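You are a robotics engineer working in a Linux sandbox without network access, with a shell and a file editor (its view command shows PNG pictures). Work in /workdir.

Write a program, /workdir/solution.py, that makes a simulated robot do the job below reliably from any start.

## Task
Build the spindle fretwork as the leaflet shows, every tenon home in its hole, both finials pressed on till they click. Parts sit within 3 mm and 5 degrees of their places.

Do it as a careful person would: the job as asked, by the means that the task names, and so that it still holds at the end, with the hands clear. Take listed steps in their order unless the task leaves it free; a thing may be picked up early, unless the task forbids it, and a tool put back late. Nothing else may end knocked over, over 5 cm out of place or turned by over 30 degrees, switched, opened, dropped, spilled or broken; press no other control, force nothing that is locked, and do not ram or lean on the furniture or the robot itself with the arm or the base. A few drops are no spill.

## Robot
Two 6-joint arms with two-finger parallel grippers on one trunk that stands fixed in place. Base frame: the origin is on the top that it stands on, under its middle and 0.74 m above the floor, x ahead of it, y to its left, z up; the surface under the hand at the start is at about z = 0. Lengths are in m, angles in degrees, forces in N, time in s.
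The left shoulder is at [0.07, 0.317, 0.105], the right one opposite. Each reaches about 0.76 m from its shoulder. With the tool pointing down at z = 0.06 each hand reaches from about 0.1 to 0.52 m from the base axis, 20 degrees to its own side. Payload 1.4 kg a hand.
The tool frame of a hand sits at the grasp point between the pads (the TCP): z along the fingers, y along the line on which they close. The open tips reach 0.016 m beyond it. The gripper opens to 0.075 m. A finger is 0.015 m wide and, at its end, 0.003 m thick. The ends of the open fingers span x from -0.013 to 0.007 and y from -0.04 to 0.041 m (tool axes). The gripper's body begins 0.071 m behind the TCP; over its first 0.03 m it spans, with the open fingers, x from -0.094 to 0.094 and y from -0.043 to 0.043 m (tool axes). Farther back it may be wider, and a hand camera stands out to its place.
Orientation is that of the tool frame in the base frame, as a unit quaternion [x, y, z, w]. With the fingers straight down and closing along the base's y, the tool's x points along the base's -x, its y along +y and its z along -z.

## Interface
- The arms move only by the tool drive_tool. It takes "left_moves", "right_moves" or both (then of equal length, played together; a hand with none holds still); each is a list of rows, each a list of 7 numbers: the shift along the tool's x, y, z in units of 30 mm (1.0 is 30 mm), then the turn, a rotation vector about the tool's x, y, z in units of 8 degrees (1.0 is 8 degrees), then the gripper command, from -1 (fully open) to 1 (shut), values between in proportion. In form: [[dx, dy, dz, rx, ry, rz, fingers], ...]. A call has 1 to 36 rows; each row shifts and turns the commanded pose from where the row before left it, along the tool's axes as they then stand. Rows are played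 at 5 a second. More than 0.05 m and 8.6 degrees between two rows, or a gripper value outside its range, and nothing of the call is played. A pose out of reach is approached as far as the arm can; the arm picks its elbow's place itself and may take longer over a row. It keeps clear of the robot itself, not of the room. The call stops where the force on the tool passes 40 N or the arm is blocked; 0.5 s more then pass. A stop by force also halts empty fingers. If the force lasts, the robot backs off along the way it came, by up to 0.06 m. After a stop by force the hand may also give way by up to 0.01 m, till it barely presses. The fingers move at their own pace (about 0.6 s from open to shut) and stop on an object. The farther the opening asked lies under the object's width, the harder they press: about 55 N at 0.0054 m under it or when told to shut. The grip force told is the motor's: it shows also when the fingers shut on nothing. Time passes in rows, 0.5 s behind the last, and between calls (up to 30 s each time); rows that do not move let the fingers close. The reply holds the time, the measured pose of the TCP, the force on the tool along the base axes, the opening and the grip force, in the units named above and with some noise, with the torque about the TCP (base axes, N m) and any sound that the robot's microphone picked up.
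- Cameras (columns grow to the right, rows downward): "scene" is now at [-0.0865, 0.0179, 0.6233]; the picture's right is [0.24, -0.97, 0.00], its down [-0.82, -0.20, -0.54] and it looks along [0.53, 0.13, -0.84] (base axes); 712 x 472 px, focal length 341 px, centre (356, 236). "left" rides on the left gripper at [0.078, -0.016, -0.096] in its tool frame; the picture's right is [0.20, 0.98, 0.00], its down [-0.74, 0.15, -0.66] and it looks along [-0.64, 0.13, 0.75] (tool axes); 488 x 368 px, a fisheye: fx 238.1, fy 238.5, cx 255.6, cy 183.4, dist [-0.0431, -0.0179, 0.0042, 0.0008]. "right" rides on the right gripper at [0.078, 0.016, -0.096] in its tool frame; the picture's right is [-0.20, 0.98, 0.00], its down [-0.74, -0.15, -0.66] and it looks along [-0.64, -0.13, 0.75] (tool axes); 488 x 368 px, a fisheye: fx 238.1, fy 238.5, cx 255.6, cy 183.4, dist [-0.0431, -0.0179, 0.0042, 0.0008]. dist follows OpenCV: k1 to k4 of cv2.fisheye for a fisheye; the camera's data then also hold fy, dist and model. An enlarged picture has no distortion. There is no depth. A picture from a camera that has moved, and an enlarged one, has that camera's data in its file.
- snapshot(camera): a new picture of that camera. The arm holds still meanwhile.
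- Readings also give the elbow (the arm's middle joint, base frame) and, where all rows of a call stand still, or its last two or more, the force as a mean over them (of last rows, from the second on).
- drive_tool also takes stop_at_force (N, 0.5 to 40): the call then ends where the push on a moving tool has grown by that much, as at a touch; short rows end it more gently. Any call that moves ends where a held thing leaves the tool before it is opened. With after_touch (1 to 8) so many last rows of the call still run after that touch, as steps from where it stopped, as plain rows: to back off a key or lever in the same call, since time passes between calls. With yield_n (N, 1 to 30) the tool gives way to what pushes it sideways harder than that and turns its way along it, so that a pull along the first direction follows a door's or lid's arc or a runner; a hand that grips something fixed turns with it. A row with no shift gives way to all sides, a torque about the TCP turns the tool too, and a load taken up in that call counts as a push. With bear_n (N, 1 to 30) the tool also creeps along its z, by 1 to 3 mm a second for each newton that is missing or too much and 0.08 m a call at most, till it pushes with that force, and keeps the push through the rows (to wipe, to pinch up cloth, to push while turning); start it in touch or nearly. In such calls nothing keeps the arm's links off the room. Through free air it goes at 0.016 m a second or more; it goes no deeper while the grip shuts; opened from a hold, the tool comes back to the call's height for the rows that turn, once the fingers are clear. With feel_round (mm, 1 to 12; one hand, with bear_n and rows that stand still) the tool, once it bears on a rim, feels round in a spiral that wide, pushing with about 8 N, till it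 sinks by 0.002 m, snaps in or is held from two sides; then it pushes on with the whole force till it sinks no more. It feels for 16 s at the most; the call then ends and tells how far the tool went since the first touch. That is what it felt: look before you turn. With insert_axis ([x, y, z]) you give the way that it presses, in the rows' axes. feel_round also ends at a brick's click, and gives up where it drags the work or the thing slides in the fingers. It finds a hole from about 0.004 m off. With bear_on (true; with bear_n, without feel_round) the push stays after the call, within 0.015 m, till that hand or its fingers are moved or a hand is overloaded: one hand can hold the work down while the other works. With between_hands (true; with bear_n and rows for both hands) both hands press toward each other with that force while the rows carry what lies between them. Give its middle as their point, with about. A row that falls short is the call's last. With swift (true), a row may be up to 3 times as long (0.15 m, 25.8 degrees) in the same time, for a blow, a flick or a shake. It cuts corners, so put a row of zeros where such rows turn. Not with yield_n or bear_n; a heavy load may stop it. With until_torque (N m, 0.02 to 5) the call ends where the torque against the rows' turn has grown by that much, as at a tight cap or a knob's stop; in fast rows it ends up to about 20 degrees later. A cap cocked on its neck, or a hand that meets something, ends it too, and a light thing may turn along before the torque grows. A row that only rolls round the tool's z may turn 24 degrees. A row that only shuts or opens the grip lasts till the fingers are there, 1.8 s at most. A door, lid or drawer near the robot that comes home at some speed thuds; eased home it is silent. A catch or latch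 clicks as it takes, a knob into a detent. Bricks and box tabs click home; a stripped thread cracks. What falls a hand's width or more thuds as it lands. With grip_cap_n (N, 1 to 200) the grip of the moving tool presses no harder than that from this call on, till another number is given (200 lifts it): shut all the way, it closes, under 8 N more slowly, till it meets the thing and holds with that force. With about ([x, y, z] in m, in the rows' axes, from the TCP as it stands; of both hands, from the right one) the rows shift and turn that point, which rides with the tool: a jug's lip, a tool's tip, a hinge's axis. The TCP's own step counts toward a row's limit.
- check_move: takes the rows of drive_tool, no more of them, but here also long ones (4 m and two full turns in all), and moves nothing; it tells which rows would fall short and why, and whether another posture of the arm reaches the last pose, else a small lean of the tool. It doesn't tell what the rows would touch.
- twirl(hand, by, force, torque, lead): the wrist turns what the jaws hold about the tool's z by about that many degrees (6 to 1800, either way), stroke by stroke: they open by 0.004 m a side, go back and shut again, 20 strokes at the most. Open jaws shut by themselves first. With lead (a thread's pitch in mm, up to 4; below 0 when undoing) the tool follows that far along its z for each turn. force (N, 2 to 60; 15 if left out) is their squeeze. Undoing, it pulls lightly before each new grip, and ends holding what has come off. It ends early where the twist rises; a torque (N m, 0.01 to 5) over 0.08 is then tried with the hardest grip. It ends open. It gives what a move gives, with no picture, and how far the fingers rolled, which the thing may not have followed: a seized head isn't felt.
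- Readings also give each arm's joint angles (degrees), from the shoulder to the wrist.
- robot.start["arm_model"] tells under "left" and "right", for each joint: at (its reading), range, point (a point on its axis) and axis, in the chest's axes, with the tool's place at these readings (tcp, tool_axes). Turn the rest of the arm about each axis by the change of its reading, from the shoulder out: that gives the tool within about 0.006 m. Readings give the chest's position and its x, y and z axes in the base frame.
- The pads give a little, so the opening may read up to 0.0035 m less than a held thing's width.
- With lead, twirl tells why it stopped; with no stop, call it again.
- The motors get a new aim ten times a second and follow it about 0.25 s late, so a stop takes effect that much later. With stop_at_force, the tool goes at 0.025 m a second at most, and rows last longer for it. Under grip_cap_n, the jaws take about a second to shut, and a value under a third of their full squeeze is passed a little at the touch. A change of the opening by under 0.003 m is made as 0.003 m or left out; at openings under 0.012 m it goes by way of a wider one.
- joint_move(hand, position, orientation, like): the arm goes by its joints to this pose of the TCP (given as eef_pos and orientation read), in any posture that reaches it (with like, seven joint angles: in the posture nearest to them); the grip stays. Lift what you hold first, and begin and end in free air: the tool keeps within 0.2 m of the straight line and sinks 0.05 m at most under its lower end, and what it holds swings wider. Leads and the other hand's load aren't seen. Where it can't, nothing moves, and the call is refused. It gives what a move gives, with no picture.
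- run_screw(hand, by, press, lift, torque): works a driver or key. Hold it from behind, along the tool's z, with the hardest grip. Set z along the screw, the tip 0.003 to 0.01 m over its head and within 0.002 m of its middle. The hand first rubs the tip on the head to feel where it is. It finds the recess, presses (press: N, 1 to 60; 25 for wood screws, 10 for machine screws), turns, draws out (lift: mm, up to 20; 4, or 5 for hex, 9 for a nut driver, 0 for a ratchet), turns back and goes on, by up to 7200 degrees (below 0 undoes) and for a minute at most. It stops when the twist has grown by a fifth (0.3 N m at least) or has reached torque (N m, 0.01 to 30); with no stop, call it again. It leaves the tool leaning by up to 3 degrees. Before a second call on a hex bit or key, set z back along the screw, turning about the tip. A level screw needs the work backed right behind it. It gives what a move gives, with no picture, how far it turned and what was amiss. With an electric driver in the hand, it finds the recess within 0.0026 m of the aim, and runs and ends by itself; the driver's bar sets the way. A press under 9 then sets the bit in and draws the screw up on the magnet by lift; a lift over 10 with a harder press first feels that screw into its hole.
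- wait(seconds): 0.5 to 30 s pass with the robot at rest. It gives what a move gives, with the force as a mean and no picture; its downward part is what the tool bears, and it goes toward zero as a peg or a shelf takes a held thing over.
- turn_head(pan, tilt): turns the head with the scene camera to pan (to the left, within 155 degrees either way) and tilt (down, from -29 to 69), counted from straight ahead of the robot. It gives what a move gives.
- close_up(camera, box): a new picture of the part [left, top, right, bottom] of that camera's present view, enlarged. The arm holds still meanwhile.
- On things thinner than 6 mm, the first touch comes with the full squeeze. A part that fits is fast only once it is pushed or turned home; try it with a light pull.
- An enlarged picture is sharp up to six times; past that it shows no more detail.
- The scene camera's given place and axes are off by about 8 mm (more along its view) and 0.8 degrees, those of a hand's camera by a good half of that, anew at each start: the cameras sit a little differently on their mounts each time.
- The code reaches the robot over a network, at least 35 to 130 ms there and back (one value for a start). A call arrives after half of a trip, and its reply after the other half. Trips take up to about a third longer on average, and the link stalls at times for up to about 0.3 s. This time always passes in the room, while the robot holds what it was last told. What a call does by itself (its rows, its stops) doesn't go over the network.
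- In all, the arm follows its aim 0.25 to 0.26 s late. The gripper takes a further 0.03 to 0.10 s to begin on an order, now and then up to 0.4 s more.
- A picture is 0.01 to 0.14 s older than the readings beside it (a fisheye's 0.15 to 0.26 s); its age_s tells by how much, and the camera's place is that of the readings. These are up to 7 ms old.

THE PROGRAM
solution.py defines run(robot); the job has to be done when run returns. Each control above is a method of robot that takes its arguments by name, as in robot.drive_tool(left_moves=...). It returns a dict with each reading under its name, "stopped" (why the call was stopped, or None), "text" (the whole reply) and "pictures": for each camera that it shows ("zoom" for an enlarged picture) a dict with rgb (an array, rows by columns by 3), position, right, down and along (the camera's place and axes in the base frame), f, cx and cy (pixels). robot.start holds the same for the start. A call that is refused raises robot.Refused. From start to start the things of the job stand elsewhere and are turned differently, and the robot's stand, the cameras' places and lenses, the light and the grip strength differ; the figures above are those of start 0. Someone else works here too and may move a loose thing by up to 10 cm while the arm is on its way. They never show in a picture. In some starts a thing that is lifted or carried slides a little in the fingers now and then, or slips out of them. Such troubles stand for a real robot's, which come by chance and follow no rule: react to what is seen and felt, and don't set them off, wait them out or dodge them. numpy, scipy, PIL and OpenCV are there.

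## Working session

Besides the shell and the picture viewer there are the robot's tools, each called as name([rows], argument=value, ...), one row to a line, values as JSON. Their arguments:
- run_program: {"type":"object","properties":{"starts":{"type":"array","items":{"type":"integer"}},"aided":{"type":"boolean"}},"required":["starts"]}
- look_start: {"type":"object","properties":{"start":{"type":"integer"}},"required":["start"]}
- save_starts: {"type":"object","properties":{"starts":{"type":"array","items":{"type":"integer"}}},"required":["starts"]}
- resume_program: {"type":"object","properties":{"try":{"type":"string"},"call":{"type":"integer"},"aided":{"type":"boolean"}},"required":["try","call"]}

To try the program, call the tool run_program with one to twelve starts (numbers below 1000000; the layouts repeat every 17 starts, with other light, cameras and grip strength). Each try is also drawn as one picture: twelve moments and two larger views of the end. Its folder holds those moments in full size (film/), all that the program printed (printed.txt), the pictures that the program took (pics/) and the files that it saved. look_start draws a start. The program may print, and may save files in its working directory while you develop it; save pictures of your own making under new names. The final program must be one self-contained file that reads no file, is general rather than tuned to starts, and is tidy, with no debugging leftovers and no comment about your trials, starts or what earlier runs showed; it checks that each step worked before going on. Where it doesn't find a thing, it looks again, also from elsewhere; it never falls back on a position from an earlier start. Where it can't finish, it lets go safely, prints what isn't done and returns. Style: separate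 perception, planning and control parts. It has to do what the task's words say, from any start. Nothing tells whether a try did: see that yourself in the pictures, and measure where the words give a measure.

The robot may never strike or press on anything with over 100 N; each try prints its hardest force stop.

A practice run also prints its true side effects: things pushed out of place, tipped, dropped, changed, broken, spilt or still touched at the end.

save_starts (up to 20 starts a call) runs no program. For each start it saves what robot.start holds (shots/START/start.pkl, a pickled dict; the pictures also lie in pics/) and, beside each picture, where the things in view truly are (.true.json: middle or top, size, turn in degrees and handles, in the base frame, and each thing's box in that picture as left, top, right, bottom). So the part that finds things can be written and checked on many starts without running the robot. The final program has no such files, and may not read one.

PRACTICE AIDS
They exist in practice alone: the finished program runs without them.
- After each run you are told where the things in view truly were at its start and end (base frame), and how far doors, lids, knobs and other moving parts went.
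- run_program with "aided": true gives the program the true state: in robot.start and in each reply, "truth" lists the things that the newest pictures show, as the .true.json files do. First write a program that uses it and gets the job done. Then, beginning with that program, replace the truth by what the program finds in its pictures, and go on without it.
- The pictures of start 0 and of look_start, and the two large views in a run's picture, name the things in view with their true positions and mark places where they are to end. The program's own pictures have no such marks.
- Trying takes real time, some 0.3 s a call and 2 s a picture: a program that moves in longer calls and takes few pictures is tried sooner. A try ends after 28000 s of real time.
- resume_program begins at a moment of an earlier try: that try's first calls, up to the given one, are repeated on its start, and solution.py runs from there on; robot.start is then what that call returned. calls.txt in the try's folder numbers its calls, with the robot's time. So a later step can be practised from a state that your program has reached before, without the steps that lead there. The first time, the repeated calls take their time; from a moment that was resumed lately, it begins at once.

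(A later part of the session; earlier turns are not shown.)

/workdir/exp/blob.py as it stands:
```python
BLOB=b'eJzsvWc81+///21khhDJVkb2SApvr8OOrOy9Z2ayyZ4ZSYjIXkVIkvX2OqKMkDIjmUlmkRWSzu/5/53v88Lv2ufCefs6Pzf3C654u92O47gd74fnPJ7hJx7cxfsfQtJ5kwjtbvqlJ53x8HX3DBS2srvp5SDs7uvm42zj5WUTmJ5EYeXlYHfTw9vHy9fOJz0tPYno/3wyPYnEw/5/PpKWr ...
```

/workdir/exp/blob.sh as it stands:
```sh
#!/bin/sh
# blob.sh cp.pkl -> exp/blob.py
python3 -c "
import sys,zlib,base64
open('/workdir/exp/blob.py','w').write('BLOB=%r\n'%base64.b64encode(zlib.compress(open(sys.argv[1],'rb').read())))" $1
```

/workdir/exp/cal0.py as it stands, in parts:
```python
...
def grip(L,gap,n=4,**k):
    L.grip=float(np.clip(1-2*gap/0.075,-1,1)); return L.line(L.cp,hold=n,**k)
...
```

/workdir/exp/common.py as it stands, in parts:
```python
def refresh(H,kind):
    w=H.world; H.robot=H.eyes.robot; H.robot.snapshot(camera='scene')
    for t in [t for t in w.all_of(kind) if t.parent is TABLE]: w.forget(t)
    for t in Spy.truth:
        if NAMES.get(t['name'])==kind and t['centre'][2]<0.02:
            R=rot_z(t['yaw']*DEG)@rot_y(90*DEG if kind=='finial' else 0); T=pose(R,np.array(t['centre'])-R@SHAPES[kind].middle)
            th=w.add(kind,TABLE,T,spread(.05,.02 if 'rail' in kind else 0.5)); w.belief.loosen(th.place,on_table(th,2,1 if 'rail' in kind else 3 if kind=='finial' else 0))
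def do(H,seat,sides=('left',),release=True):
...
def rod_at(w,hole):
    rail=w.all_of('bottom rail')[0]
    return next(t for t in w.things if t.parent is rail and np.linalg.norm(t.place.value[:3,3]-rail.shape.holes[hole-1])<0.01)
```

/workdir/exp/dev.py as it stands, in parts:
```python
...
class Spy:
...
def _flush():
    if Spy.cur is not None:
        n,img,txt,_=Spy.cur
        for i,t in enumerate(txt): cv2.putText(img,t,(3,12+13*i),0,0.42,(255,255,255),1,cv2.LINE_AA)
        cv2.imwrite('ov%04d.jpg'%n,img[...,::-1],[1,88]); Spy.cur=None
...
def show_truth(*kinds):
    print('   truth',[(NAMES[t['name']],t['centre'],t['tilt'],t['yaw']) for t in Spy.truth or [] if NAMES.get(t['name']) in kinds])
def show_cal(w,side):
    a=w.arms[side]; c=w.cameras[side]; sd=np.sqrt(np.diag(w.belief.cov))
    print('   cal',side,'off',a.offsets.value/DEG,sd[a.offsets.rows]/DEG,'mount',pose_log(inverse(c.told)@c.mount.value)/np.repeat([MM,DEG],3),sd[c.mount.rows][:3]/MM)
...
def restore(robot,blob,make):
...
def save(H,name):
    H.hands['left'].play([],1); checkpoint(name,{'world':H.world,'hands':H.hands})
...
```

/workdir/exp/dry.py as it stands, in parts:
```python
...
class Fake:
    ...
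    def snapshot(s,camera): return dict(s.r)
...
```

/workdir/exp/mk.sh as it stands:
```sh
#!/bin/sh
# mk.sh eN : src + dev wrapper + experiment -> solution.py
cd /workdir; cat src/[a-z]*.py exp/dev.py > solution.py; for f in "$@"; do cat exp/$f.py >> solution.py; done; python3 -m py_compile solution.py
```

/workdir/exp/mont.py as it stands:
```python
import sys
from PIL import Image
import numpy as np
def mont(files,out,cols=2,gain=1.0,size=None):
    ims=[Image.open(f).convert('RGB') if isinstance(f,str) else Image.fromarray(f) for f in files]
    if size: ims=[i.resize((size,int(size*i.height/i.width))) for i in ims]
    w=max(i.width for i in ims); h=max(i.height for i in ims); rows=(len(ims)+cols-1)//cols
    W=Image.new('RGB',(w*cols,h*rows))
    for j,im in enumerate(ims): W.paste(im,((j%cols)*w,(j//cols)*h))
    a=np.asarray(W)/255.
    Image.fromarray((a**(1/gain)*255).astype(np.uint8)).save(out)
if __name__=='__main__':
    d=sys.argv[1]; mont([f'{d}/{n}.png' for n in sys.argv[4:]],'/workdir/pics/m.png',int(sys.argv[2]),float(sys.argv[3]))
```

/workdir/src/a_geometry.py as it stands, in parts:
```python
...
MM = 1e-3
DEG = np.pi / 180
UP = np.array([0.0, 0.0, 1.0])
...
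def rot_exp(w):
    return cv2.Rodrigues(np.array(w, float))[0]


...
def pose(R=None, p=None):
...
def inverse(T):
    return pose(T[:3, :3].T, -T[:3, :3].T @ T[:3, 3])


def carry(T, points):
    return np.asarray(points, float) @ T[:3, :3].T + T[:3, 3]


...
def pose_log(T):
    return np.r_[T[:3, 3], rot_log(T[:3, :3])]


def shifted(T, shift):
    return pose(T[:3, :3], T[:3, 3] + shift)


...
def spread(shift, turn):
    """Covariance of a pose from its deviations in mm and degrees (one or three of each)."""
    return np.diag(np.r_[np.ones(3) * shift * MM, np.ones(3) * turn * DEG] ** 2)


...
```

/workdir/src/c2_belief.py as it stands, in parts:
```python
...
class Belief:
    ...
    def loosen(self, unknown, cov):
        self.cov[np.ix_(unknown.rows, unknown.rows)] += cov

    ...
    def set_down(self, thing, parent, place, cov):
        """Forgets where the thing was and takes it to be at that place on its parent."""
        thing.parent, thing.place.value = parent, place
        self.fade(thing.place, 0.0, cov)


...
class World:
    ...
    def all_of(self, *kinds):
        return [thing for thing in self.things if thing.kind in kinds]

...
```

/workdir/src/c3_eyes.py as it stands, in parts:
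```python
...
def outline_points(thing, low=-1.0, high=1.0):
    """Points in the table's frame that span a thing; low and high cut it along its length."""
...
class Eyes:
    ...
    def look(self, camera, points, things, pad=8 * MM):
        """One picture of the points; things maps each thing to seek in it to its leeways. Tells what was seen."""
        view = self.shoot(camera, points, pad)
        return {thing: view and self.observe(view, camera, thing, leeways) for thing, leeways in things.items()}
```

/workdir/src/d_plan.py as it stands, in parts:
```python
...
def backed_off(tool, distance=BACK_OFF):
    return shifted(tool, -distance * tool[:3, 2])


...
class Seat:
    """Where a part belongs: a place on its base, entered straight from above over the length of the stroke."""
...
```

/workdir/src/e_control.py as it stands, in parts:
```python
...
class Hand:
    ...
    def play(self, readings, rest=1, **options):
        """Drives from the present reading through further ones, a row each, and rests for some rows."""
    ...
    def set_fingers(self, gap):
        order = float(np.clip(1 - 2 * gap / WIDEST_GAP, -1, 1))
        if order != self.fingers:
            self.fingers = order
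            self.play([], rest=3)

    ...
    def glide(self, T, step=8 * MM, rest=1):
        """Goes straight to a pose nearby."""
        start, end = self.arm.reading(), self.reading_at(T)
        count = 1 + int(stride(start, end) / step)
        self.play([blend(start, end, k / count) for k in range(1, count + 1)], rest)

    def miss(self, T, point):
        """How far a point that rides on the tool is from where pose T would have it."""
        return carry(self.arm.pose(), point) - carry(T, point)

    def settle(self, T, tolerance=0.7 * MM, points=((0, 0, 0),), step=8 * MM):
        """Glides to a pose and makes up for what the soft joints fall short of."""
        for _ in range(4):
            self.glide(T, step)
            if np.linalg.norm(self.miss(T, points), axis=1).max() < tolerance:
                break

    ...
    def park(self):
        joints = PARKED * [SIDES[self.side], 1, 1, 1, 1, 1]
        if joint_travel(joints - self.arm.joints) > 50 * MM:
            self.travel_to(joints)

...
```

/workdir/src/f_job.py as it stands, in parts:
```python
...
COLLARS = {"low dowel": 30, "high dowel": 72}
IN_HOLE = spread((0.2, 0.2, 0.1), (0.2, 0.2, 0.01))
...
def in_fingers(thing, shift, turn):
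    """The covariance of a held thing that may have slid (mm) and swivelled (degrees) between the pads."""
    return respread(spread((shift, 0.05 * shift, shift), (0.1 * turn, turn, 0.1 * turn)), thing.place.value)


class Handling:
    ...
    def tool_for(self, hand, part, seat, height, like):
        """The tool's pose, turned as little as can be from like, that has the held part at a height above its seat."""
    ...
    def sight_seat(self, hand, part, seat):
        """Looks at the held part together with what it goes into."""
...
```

```bash
cd /workdir; cut -c1-200 runs/010_start0/printed.txt | grep -v "#3[0-9][0-9] s " | head -150
```

```text
PART ball 2 ball tilt 25 [-2.32  0.    4.98] call 201
    #204 l ball q0.97 n203 s6 d5.1/0.5
    #206 l ball q0.86 n213 s3 d1.0/0.1
    #213 l ball q0.78 n197 s3 d2.8/0.6
  gap 0.0275 inhand [ 0.25 -1.29  2.2 ]
    #215 l ball q0.64 n131 s13 d1.4/0.8
    #215 l bottom rail q0.94 n25 s1 d1.6/0.1
    #215 l low dowel q0.85 n124 s1 d0.4/0.2
    #215 l post q0.78 n87 s3 d0.2/0.3
    #215 l spindle q0.92 n50 s1 d0.4/0.1
  miss [[-1.99  1.15  3.32]] sd [0.28 0.51 0.32]
    #220 l ball q0.64 n132 s1 d0.2/0.3
    #220 l bottom rail q0.98 n28 s4 d0.9/0.2
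    #220 l low dowel q0.83 n97 s1 d0.4/0.1
    #220 l post q0.81 n104 s4 d0.5/0.2
    #220 l spindle q0.87 n63 s1 d0.2/0.1
  miss [[ 0.9  -1.04  0.05]] sd [0.23 0.43 0.27]
    #224 l ball q0.66 n134 s0 d0.2/0.2
    #224 l bottom rail q0.98 n27 s1 d0.5/0.1
    #224 l low dowel q0.84 n101 s1 d0.2/0.1
    #224 l post q0.80 n103 s1 d0.2/0.1
    #224 l spindle q0.87 n56 s1 d0.3/0.0
  miss [[-0.42  0.64 -0.44]] sd [0.21 0.41 0.26]
  down 0.107 [[-0.34 -1.37  0.89]] [0.3, 0.8, 0.6]
  down 0.051000000000000004 [[ 0.6   1.74 -0.69]] [-1.6, 0.8, -0.1]
    #227 l ball q0.67 n50 s2 d0.4/0.6
    #227 l low dowel q0.95 n74 s1 d1.0/0.1
    #227 l post q0.87 n52 s3 d0.8/0.3
    #227 l spindle q0.85 n150 s6 d0.7/0.3
  seated [-1.22  0.27 50.45]
    #230 l bottom rail q0.99 n60 s0 d0.5/0.1
    #230 l ball q0.83 n62 s2 d0.5/0.3
  after dict_values([True, True])
  lean [-0.12  0.11 -0.03 -0.07 -0.02 -0.  ]
   truth [('bottom rail', [0.311, 0.213, 0.012], 0, -89.0), ('ball', [0.309, 0.312, 0.067], 0, 159.0), ('ball', [0.324, -0.166, 0.013], 0, 67.0), ('ball', [0.162, 0.085, 0.013], 0, 66.0)]
PART ball 4 ball tilt 20 [-1.88  0.    5.17] call 230
    #232 l ball q0.99 n208 s2 d3.0/0.2
    #234 l ball q0.95 n216 s3 d1.2/0.1
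    #241 l ball q0.83 n186 s1 d1.4/0.3
  gap 0.0268 inhand [-0.18 -0.27  1.23]
    #243 l ball q0.83 n120 s5 d0.4/1.0
    #243 l bottom rail q0.98 n25 s1 d0.2/0.2
    #243 l high dowel q0.89 n167 s3 d2.2/0.2
    #243 l spindle q0.91 n148 s2 d0.3/0.1
    #243 l spindle q0.91 n109 s2 d0.4/0.1
  miss [[ 1.23 -3.66  4.19]] sd [0.32 0.42 0.31]
    #246 l ball q0.83 n127 s2 d0.2/0.6
    #246 l high dowel q0.90 n157 s0 d0.3/0.0
    #246 l spindle q0.92 n123 s2 d0.5/0.1
    #246 l spindle q0.91 n158 s2 d0.2/0.1
  miss [[ 0.3   0.92 -0.37]] sd [0.28 0.37 0.29]
    #251 l ball q0.83 n126 s1 d0.1/0.4
    #251 l high dowel q0.89 n156 s2 d0.7/0.1
    #251 l spindle q0.91 n126 s1 d0.4/0.1
    #251 l spindle q0.91 n153 s2 d0.4/0.1
  miss [[0.45 0.55 0.41]] sd [0.27 0.34 0.29]
  down 0.065 [[-0.46  0.79 -0.4 ]] [1.0, -0.1, 2.1]
  down 0.009000000000000001 [[ 20.4  -14.84  11.4 ]] [-0.8, -1.7, 17.9]
    #254 l ball q0.15 n90 s9 d1.0/0.1 NO
    #254 l ball+ q0.53 n84 s11 d4.6/8.8 NO
    #254 l ball+ q0.66 n75 s8 d4.4/19.8
    #254 l high dowel q0.08 n202 s5 d1.8/0.3 NO
    #254 l spindle q0.93 n121 s27 d4.7/0.3 NO
  seated [-14.03 -22.65  23.57]
    #257 l bottom rail q1.00 n26 s0 d0.3/0.1
    #257 l ball q0.09 n141 s1 d1.2/0.0 NO
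    #257 l ball+ q0.19 n146 s21 d2.8/8.4 NO
    #257 l ball+ q0.83 n150 s28 d29.5/5.2 NO
  after dict_values([True, False])
  lean [0. 0. 0. 0. 0. 0.]
   truth [('bottom rail', [0.311, 0.213, 0.012], 0, -89.0), ('ball', [0.309, 0.312, 0.067], 0, 159.0), ('ball', [0.324, -0.166, 0.013], 0, 67.0), ('ball', [0.311, 0.213, 0.139], 2, 133.0)]
PART ball 6 ball tilt 25 [-2.32  0.    4.98] call 257
    #259 l ball q0.99 n210 s6 d4.0/0.4
    #261 l ball q0.96 n213 s4 d1.3/0.3
    #268 l ball q0.84 n189 s2 d2.0/0.5
  gap 0.0266 inhand [-0.52 -0.79  1.54]
    #270 l ball q0.84 n128 s1 d0.1/0.6
    #270 l bottom rail q0.97 n37 s2 d1.2/0.4
    #270 l low dowel q0.92 n125 s2 d0.6/0.3
    #270 l post q0.82 n194 s0 d0.1/0.1
    #270 l spindle q0.96 n74 s4 d0.8/0.2
  miss [[-0.96 -2.53  6.47]] sd [0.3  0.43 0.28]
    #275 l ball q0.81 n127 s0 d0.1/0.2
    #275 l bottom rail q0.98 n35 s1 d0.4/0.1
    #275 l low dowel q0.96 n115 s1 d0.2/0.1
    #275 l post q0.82 n193 s0 d0.3/0.0
    #275 l spindle q0.96 n84 s2 d0.3/0.2
  miss [[-0.25  0.36  1.02]] sd [0.28 0.39 0.25]
  down 0.107 [[-0.15 -0.06 -0.97]] [1.4, -1.0, 1.0]
  down 0.051000000000000004 [[ 12.87 -13.6   11.02]] [0.6, 0.5, 11.0]
    #278 l ball q0.25 n69 s3 d0.8/0.1 NO
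    #278 l ball+ q0.70 n56 s19 d3.3/8.9
    #278 l low dowel q0.54 n157 s55 d4.2/1.4 NO
    #278 l post q0.74 n108 s7 d2.2/0.3
    #278 l spindle q0.98 n90 s4 d0.7/0.1
  seated [-14.88 -13.32  64.3 ]
    #281 l bottom rail q0.92 n60 s5 d2.8/0.2
    #281 l ball q0.13 n118 s2 d0.6/0.1 NO
    #281 l ball+ q0.18 n116 s10 d3.4/1.6 NO
    #281 l ball+ q0.22 n112 s4 d4.9/3.9 NO
  after dict_values([True, False])
  lean [0. 0. 0. 0. 0. 0.]
   truth [('bottom rail', [0.311, 0.213, 0.012], 0, -89.0), ('ball', [0.309, 0.312, 0.067], 0, 159.0), ('ball', [0.313, 0.113, 0.133], 2, 67.0), ('ball', [0.311, 0.213, 0.139], 2, 133.0)]
CHECKPOINT balls 282
PART top top rail tilt 32 [69.97  0.   17.06] call 282
    #285 l top rail q1.00 n264 s5 d2.2/0.3
    #287 l top rail q0.99 n262 s13 d1.9/0.3
    #294 l top rail q0.91 n170 s6 d3.1/0.8
  gap 0.0396 inhand [-2.01 -0.46  1.93]
    #296 l top rail q0.90 n170 s77 d3.9/2.8 NO
    #296 l top rail+ q0.89 n170 s1 d3.9/2.9
    #297 s top rail q0.94 n312 s5 d2.2/0.3
    #297 s bottom rail q0.95 n214 s5 d0.9/0.2
    #297 s high dowel q0.72 n102 s1 d0.2/0.1
    #297 s spindle q0.94 n146 s3 d0.6/0.2
    #297 s spindle q0.94 n129 s1 d0.2/0.1
    #297 s low dowel q0.74 n103 s0 d0.2/0.0
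    #297 s low dowel q0.88 n92 s1 d0.2/0.1
    #297 s post q0.84 n164 s1 d0.3/0.1
    #297 s post q0.20 n130 s22 d1.3/0.3 NO
  miss [[ 9.62 -6.97 -8.97]
 [ 3.06 -6.28 11.65]] sd [0.21 0.32 0.35]
    #302 l top rail q0.91 n171 s0 d0.0/0.1
  miss [[ 0.49  0.36 -0.18]
 [ 2.21  0.4   1.23]] sd [0.17 0.3  0.32]
    #308 l top rail q0.90 n171 s0 d0.0/0.0
  miss [[ 1.31 -0.21 -0.81]
 [ 0.42 -0.23 -0.13]] sd [0.16 0.28 0.3 ]
    #314 l top rail q0.88 n171 s0 d0.0/0.1
  miss [[-2.06  0.02  0.18]
 [ 0.16  0.06  1.21]] sd [0.15 0.27 0.28]
    #320 l top rail q0.90 n171 s0 d0.1/0.0
  miss [[-0.96  0.38 -0.36]
 [ 1.09  0.42  0.29]] sd [0.15 0.26 0.27]
    #326 l top rail q0.89 n171 s0 d0.0/0.0
  miss [[-0.4   0.14 -0.58]
 [ 0.67  0.16  0.63]] sd [0.15 0.27 0.28]
  down 0.024 [[-0.73 -0.24 -0.75]
 [-1.09 -0.25 -0.1 ]] [1.8, -0.5, -0.3]
  down 0.016 [[ 0.62 -0.09  2.  ]
 [-0.35 -0.1   0.92]] [0.1, 0.0, -0.9]
  down 0.007 [[ 0.51  0.2   0.14]
 [-0.48  0.19 -0.84]] [0.2, 0.5, -1.0]
  down 0 [[-0.36  0.72  0.49]
 [ 0.53  0.74 -0.22]] [1.7, -1.5, 0.7]
    #332 l top rail q0.90 n158 s0 d0.0/0.0
  seated [-1.27  0.1   0.1 ]
    #336 l bottom rail q1.00 n25 s0 d0.7/0.2
    #336 l top rail q0.89 n224 s1 d0.7/0.2
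  after dict_values([True, True])
```

View /workdir/runs/010_start0/film.png

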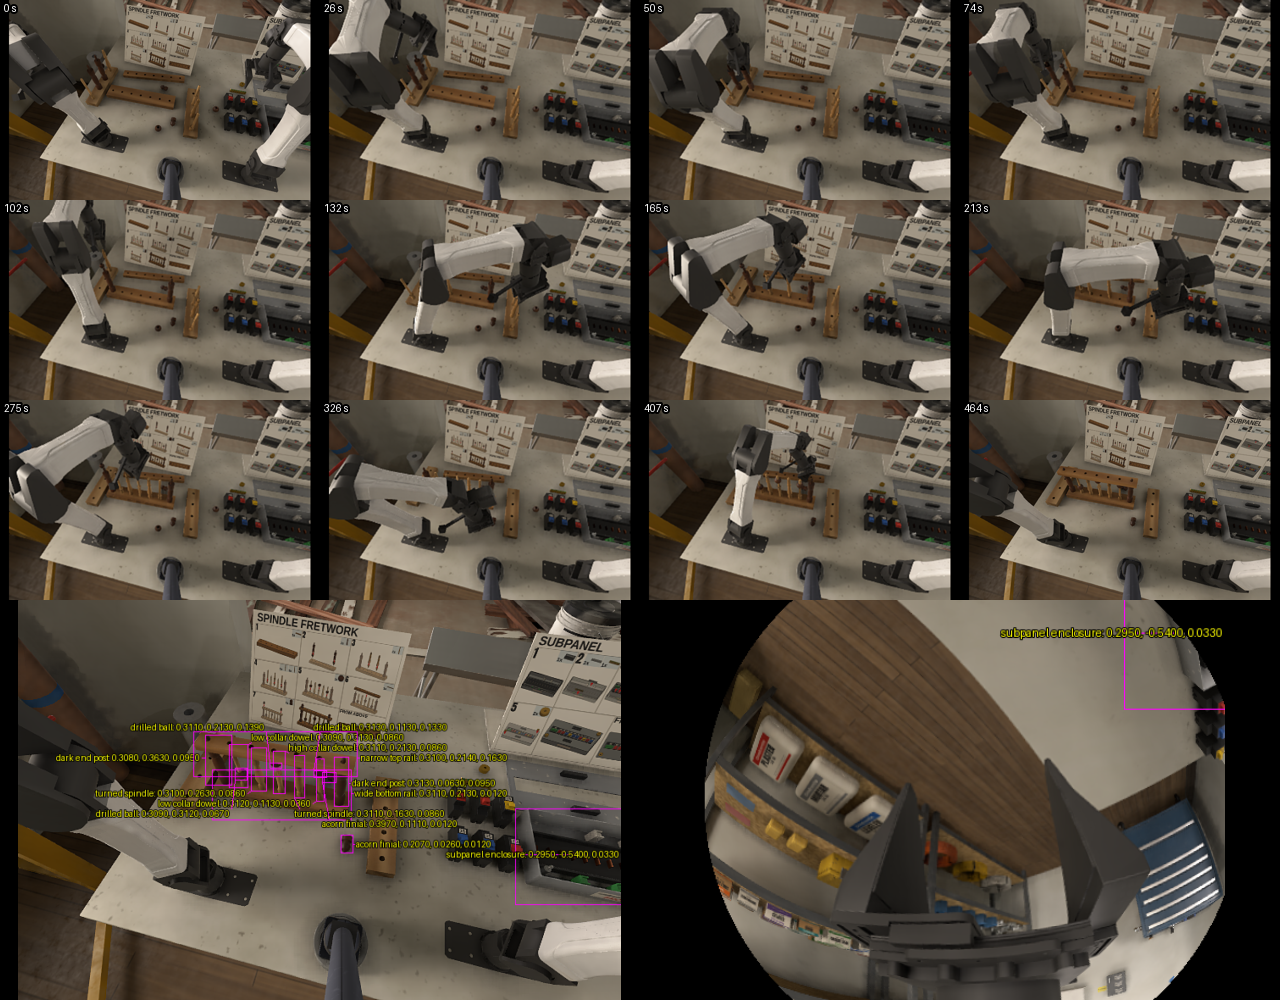

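```bash
cd /workdir; python3 -c "
import sys; sys.path.insert(0,'exp')
from mont import mont
mont(['runs/010_start0/ov%04d.jpg'%n for n in (224,227,230,251,254,257,275,278,281)],'pics/m.png',3)"
```

```text
(no output)
```

View /workdir/pics/m.png

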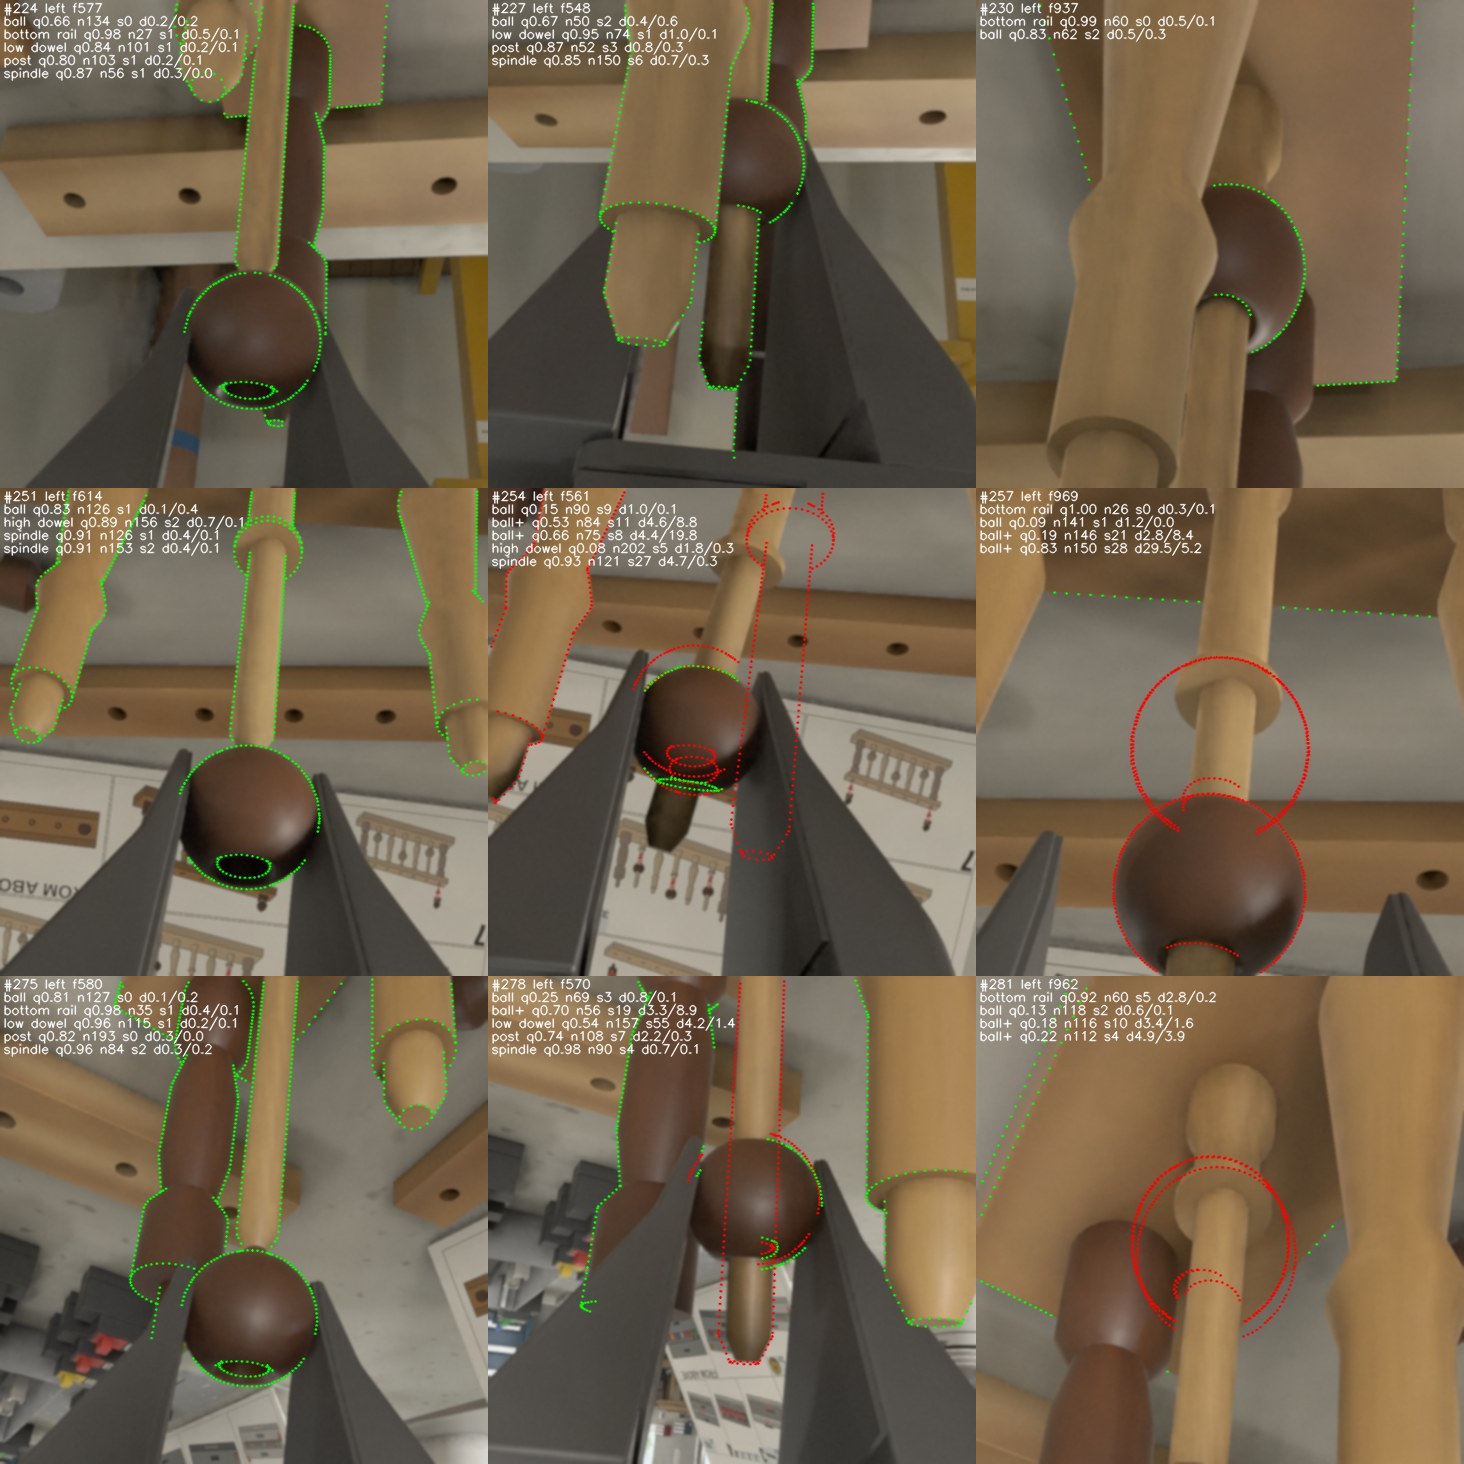

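```bash
cd /workdir
cat > exp/e13.py <<'E'
def run(robot):
    robot=Spy(robot); H=restore(robot,BLOB,Handling); Spy.calls=200; w=H.world; t0=time.process_time()
    try:
        L=H.hands['left']; rail=w.all_of('bottom rail')[0]; refresh(H,'ball')
        for hole,cap in ((2,None),(4,1),(6,2)):
            rod=rod_at(w,hole); c=COLLARS[rod.kind]
            seat=Seat('ball %d'%hole,'ball',rod,pose(p=(c+13)*MM*UP),143-c,max(0,98-c-13)); seat.stages=((141-c-13)*MM,)
            part,plan=do(H,seat,release=False)
            if cap:
                L.play([],3,grip_cap_n=cap); print('  grip',L.reply['left_grip_force'],L.arm.gap)
                for h in (132,123,114,105,98):
                    aim=H.tool_for(L,part,seat,(h-c-13)*MM,plan.leave); L.glide(aim,3*MM); m=L.miss(aim,part.place.value[:3,3])/MM
                    print('  h',h,m,L.reply['left_ft_force'],L.reply['left_grip_force'],L.arm.gap)
                    if np.linalg.norm(m)>5: break
                H.eyes.look(L.camera,outline_points(part),{part:[in_fingers(part,3,8)]},25*MM)
            L.set_fingers(plan.grip.opening); print(L.reply['text'][-200:]); L.play([],1,grip_cap_n=200)
            w.belief.set_down(part,rod,seat.place,IN_HOLE); L.glide(backed_off(L.arm.pose())); robot.snapshot(camera='left'); show_truth('ball')
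        save(H,'balls')
        seat=Seat('top','top rail',rail,pose(p=.154*UP),30); seat.stages=(.024,.016,.007,0)
        do(H,seat)
        save(H,'top'); L.park(); robot.snapshot(camera='scene'); show_truth('top rail')
        show_cal(w,'left')
    except Trouble as t: print('TROUBLE',t)
    _flush(); print('cpu',time.process_time()-t0,'pics',Spy.pics,'calls',Spy.calls)
E
exp/mk.sh blob common e13
```

```text
(no output)
```

resume_program(try="009_start0", call=200, aided=true)

```text
start 0: the program ran to its end; ended at 343 s after 48 calls; force stops 0; side effects: fret ball2 is still touched; picture: runs/011_start0/film.png
truly, at the start (base frame, m): wide bottom rail middle [0.311, 0.213, 0.012], turned -89.0 degrees; dark end post middle [0.305, 0.436, 0.097], turned -91.0 degrees; low collar dowel middle [0.186, -0.058, 0.088], turned -87.0 degrees; turned spindle middle [0.437, 0.434, 0.088], turned -91.0 degrees; high collar dowel middle [0.318, -0.051, 0.088], turned -87.0 degrees; turned spindle middle [0.252, -0.055, 0.088], turned -87.0 degrees; low collar dowel middle [0.24, 0.437, 0.088], turned -91.0 degrees; dark end post middle [0.371, 0.435, 0.097], turned -91.0 degrees; drilled ball middle [0.473, 0.51, 0.013], turned 109.0 degrees; drilled ball middle [0.324, -0.166, 0.013], turned 67.0 degrees; drilled ball middle [0.162, 0.085, 0.013], turned 66.0 degrees; narrow top rail middle [0.465, 0.184, 0.009], turned -84.0 degrees; acorn finial middle [0.207, 0.026, 0.012], turned 179.0 degrees; acorn finial middle [0.397, 0.111, 0.012], turned 74.0 degrees; red twenty amp breaker middle [0.38, -0.275, 0.033], turned -90.0 degrees; yellow twenty five amp breaker middle [0.38, -0.33, 0.033], turned -90.0 degrees
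truly, at the end (base frame, m): wide bottom rail middle [0.311, 0.213, 0.012], turned -89.0 degrees; dark end post middle [0.313, 0.063, 0.095], turned -159.0 degrees; low collar dowel middle [0.312, 0.113, 0.086], turned -49.0 degrees; turned spindle middle [0.31, 0.263, 0.086], turned -115.0 degrees; high collar dowel middle [0.311, 0.212, 0.086], turned -59.0 degrees; turned spindle middle [0.311, 0.163, 0.086], turned -66.0 degrees; low collar dowel middle [0.309, 0.313, 0.086], turned -130.0 degrees; dark end post middle [0.309, 0.362, 0.095], turned -100.0 degrees; drilled ball middle [0.307, 0.313, 0.172], turned 92.0 degrees; drilled ball middle [0.324, -0.166, 0.013], turned 67.0 degrees; drilled ball middle [0.31, 0.214, 0.172], turned 125.0 degrees; narrow top rail middle [0.465, 0.184, 0.009], turned -84.0 degrees; acorn finial middle [0.207, 0.026, 0.012], turned 179.0 degrees; acorn finial middle [0.397, 0.111, 0.012], turned 74.0 degrees; drilled offcut middle [0.338, 0.435, 0.013], turned -91.0 degrees; drilled offcut middle [0.285, -0.053, 0.013], turned -87.0 degrees
24]] sd [0.23 0.42 0.28]
    #222 l ball q0.85 n135 s0 d0.0/0.1
    #222 l low dowel q0.96 n126 s1 d0.4/0.1
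    #222 l post q0.73 n228 s0 d0.1/0.1
    #222 l spindle q0.90 n127 s3 d0.4/0.2
  miss [[ 0.13 -0.58  0.14]] sd [0.2  0.39 0.26]
  down 0.098 [[10.64  0.11  6.38]] [0.4, 1.2, 11.4]
    #224 l ball q0.87 n115 s0 d0.2/0.1
    #224 l low dowel q0.94 n124 s66 d2.6/1.4 NO
    #224 l post q0.73 n172 s4 d0.9/0.3
    #224 l spindle q0.92 n134 s3 d0.4/0.2
  seated [  0.14   9.73 105.21]
   truth [('bottom rail', [0.311, 0.213, 0.012], 0, -89.0), ('ball', [0.319, 0.313, 0.172], 4, 93.0), ('ball', [0.324, -0.166, 0.013], 0, 67.0), ('ball', [0.162, 0.085, 0.013], 0, 66.0)]
.368]
left joints allow a turn about the tool's z of: [130.0, -120.0]
chest position: [-0.0, 0.0001, 0.105]
chest axes: [[1.0, 0.0, 0.0], [0.0, 1.0, 0.0], [0.0, 0.0, 1.0]]
head pan, tilt: [13.7, 57.0]
   truth [('ball', [0.307, 0.313, 0.172], 9, 92.0), ('ball', [0.324, -0.166, 0.013], 0, 67.0), ('ball', [0.162, 0.085, 0.013], 0, 66.0)]
PART ball 4 ball tilt 20 [-1.88  0.    5.17] call 228
    #230 l ball q0.98 n207 s2 d3.5/0.2
    #232 l ball q0.93 n216 s0 d0.3/0.2
    #239 l ball q0.80 n177 s1 d1.6/0.3
  gap 0.0266 inhand [0.36 0.35 1.32]
    #241 l ball q0.84 n124 s2 d0.3/0.6
    #241 l bottom rail q1.00 n26 s0 d0.1/0.1
    #241 l high dowel q0.90 n169 s2 d1.6/0.1
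    #241 l spindle q0.90 n147 s2 d0.3/0.2
    #241 l spindle q0.91 n112 s3 d0.5/0.1
  miss [[ 1.92 -2.67  4.42]] sd [0.33 0.43 0.3 ]
    #244 l ball q0.84 n120 s1 d0.1/0.3
    #244 l bottom rail q0.97 n25 s0 d0.2/0.1
    #244 l high dowel q0.89 n155 s9 d1.6/0.1
    #244 l spindle q0.92 n123 s1 d0.4/0.0
    #244 l spindle q0.91 n155 s3 d0.5/0.1
  miss [[-0.02  0.89 -0.36]] sd [0.28 0.37 0.28]
  down 0.056 [[11.6  -2.69  6.74]] [1.8, 0.4, 11.2]
    #246 l ball q0.83 n107 s0 d0.1/0.3
    #246 l high dowel q0.85 n159 s87 d4.5/1.3 NO
    #246 l spindle q0.92 n158 s4 d1.2/0.0
    #246 l spindle q0.93 n79 s3 d0.4/0.2
  seated [ -3.24 -11.68  63.76]
   truth [('bottom rail', [0.311, 0.213, 0.012], 0, -89.0), ('ball', [0.307, 0.313, 0.172], 9, 92.0), ('ball', [0.324, -0.166, 0.013], 0, 67.0), ('ball', [0.323, 0.21, 0.172], 4, 124.0)]
  grip 4.1 0.0274
   !! call 248 ['stopped in row 5 (left hand): the held thing left the tool; the commanded pose is now the measured one']
TROUBLE the left arm was stopped: stopped in row 5 (left hand): the held thing left the tool; the commanded pose is now the measured one
cpu 4.073319844 pics 13 calls 248
```

```bash
cd /workdir; cat > exp/e14.py <<'E'
def run(robot):
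    robot=Spy(robot); H=restore(robot,BLOB,Handling); Spy.calls=200; w=H.world; t0=time.process_time()
    try:
        L=H.hands['left']; rail=w.all_of('bottom rail')[0]; refresh(H,'ball')
        for hole in (4,):
            rod=rod_at(w,hole); c=COLLARS[rod.kind]
            seat=Seat('ball %d'%hole,'ball',rod,pose(p=(c+13)*MM*UP),143-c,max(0,98-c-13)); seat.stages=()
            part,plan=do(H,seat,release=False); save(H,'hover')
            for off in [(0,0,0,0),(0.8,0,0,0),(-0.8,0,0,0),(0,0.8,0,0),(0,-0.8,0,0),(0,0,2,0),(0,0,-2,0),(0,0,0,2),(0,0,0,-2)]:
                def aim(h):
                    T=H.tool_for(L,part,seat,(h-c-13)*MM,plan.leave); p=carry(T,part.place.value[:3,3]); R=rot_exp(np.array([off[2],off[3],0])*DEG)
                    return shifted(pose(R,p-R@p)@T,np.array([off[0],off[1],0])*MM)
                pt=part.place.value[:3,3]
                L.settle(aim(158),0.5*MM,[pt],3*MM); print('OFF',off,L.miss(aim(158),pt)/MM)
                for h in (154,151,149,147,145,143,140,136):
                    L.glide(aim(h),2*MM,2); m=L.miss(aim(h),pt)/MM
                    print('  h',h,m,L.reply['left_mean force'],pose_log(inverse(aim(h))@L.arm.pose())[3:]/DEG)
                    if L.reply['left_mean force'][2]>4.5: break
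                robot.snapshot(camera='left'); print('   ',[(t['centre'],t['tilt']) for t in Spy.truth if t['name'] in('high collar dowel','drilled ball') and t['centre'][2]>.05])
                L.glide(aim(160),3*MM); H.belief.loosen(rod.place,spread((0.2,0.2,1),0.7)); H.sight_seat(L,part,seat)
                print('    dowel',pose_log(rod.place.value)/np.repeat([MM,DEG],3))
    except Trouble as t: print('TROUBLE',t)
    _flush(); print('cpu',time.process_time()-t0,'pics',Spy.pics,'calls',Spy.calls)
E
exp/mk.sh blob common e14
```

```text
(no output)
```

resume_program(try="009_start0", call=200, aided=true)

```text
start 0: the program ran to its end; ended at 435 s after 129 calls; force stops 0; side effects: fret ball0 is still touched; picture: runs/012_start0/film.png
truly, at the start (base frame, m): wide bottom rail middle [0.311, 0.213, 0.012], turned -89.0 degrees; dark end post middle [0.305, 0.436, 0.097], turned -91.0 degrees; low collar dowel middle [0.186, -0.058, 0.088], turned -87.0 degrees; turned spindle middle [0.437, 0.434, 0.088], turned -91.0 degrees; high collar dowel middle [0.318, -0.051, 0.088], turned -87.0 degrees; turned spindle middle [0.252, -0.055, 0.088], turned -87.0 degrees; low collar dowel middle [0.24, 0.437, 0.088], turned -91.0 degrees; dark end post middle [0.371, 0.435, 0.097], turned -91.0 degrees; drilled ball middle [0.473, 0.51, 0.013], turned 109.0 degrees; drilled ball middle [0.324, -0.166, 0.013], turned 67.0 degrees; drilled ball middle [0.162, 0.085, 0.013], turned 66.0 degrees; narrow top rail middle [0.465, 0.184, 0.009], turned -84.0 degrees; acorn finial middle [0.207, 0.026, 0.012], turned 179.0 degrees; acorn finial middle [0.397, 0.111, 0.012], turned 74.0 degrees; red twenty amp breaker middle [0.38,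 -0.275, 0.033], turned -90.0 degrees; yellow twenty five amp breaker middle [0.38, -0.33, 0.033], turned -90.0 degrees
truly, at the end (base frame, m): wide bottom rail middle [0.311, 0.213, 0.012], turned -89.0 degrees; dark end post middle [0.313, 0.063, 0.095], turned -159.0 degrees; low collar dowel middle [0.312, 0.113, 0.086], turned -49.0 degrees; turned spindle middle [0.31, 0.263, 0.086], turned -115.0 degrees; high collar dowel middle [0.295, 0.22, 0.111], turned -59.0 degrees; turned spindle middle [0.311, 0.163, 0.086], turned -66.0 degrees; low collar dowel middle [0.309, 0.313, 0.086], turned -129.0 degrees; dark end post middle [0.309, 0.362, 0.095], turned -100.0 degrees; drilled ball middle [0.299, 0.217, 0.193], turned 81.0 degrees; drilled ball middle [0.324, -0.166, 0.013], turned 67.0 degrees; drilled ball middle [0.162, 0.085, 0.013], turned 66.0 degrees; narrow top rail middle [0.465, 0.184, 0.009], turned -84.0 degrees; acorn finial middle [0.207, 0.026, 0.012], turned 179.0 degrees; acorn finial middle [0.397, 0.111, 0.012], turned 74.0 degrees; drilled offcut middle [0.338, 0.435, 0.013], turned -91.0 degrees; drilled offcut middle [0.285, -0.053, 0.013], turned -87.0 degrees
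55  0.11 -0.02] [1.1, 0.01, 1.01] [-0.09  0.06  0.1 ]
  h 149 [ 0.53  0.11 -0.02] [0.27, -0.3, 1.26] [-0.11  0.06 -0.01]
  h 147 [ 2.48 -0.53  1.57] [1.53, -0.98, 6.06] [ 0.14 -0.91 -0.17]
    [([0.314, 0.217, 0.105], 3), ([0.316, 0.213, 0.188], 2)]
    #294 l ball q0.85 n140 s0 d0.1/0.0
    #294 l high dowel q0.90 n157 s103 d8.1/3.0 NO
    #294 l spindle q0.93 n119 s1 d0.7/0.2
    #294 l spindle q0.93 n135 s3 d0.3/0.2
    dowel [ -0.65   0.37  39.09   0.33   1.98 179.99]
OFF (0, 0, -2, 0) [ 0.16 -0.04  0.74]
  h 154 [-0.8   0.17  0.13] [-0.74, 0.28, -1.03] [-0.19 -0.02 -0.03]
  h 151 [ 0.4   0.05 -0.06] [0.63, -0.78, 0.37] [ 0.11  0.08 -0.32]
  h 149 [ 0.05  0.48 -0.07] [1.23, -0.68, 3.05] [0.3 0.2 0.1]
  h 147 [ 2.   -0.86  1.69] [0.71, -0.46, 3.87] [ 0.26 -0.75  0.14]
  h 145 [ 5.79 -1.99  2.68] [1.25, 0.08, 9.27] [ 0.16 -1.91 -0.06]
    [([0.314, 0.211, 0.105], 5), ([0.32, 0.212, 0.187], 3)]
    #306 l ball q0.81 n146 s0 d0.1/0.2
    #306 l high dowel q0.76 n151 s17 d5.3/0.9
    #306 l spindle q0.88 n84 s19 d3.3/0.3
    #306 l spindle q0.95 n136 s4 d0.6/0.2
    dowel [  -1.58   -0.74   38.07    0.27    1.33 -179.99]
OFF (0, 0, 0, 2) [ 0.64 -0.27 -0.18]
  h 154 [-0.96  1.15  0.72] [1.64, -1.07, 1.34] [-0.    0.   -0.45]
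  h 151 [-0.04  0.07  0.55] [1.12, -0.79, 0.96] [ 0.04 -0.35 -0.1 ]
  h 149 [-0.24 -0.02  0.66] [1.53, -0.41, 2.83] [ 0.05 -0.47  0.01]
  h 147 [3.34 0.01 2.07] [-0.95, 0.16, 4.41] [ 0.17 -0.47  0.11]
  h 145 [ 7.01 -3.06  2.91] [1.33, 0.13, 10.25] [ 0.52 -2.37  0.07]
    [([0.307, 0.214, 0.105], 7), ([0.315, 0.213, 0.186], 3)]
    #318 l ball q0.79 n151 s0 d0.1/0.1
    #318 l high dowel q0.57 n151 s65 d7.4/2.8 NO
    #318 l spindle q0.91 n149 s1 d0.6/0.2
    #318 l spindle q0.94 n115 s3 d0.4/0.2
    dowel [  -1.57   -0.74   38.05    0.26    1.3  -179.99]
OFF (0, 0, 0, -2) [ 0.31  0.25 -0.  ]
  h 154 [-0.21  0.07 -0.01] [1.0, -0.4, 1.17] [ 0.02 -0.02 -0.12]
  h 151 [-0.13  0.19  0.19] [1.23, -0.75, 0.8] [ 0.02 -0.03 -0.12]
  h 149 [0.04 0.12 0.58] [0.05, 0.02, 0.8] [0.12 0.07 0.33]
  h 147 [ 2.39 -1.01  1.74] [0.97, -0.41, 4.38] [ 0.17 -0.64  0.21]
  h 145 [ 6.4  -1.95  2.95] [-0.94, -0.04, 6.12] [ 0.23 -1.95 -0.26]
    [([0.312, 0.215, 0.105], 2), ([0.313, 0.213, 0.186], 6)]
    #329 l ball q0.85 n149 s0 d0.1/0.0
    #329 l high dowel q0.81 n148 s68 d7.7/2.1 NO
    #329 l spindle q0.89 n152 s1 d0.9/0.2
    #329 l spindle q0.93 n129 s2 d0.3/0.2
    dowel [  -1.57   -0.75   38.06    0.26    1.31 -179.99]
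cpu 6.179719606 pics 16 calls 329
```

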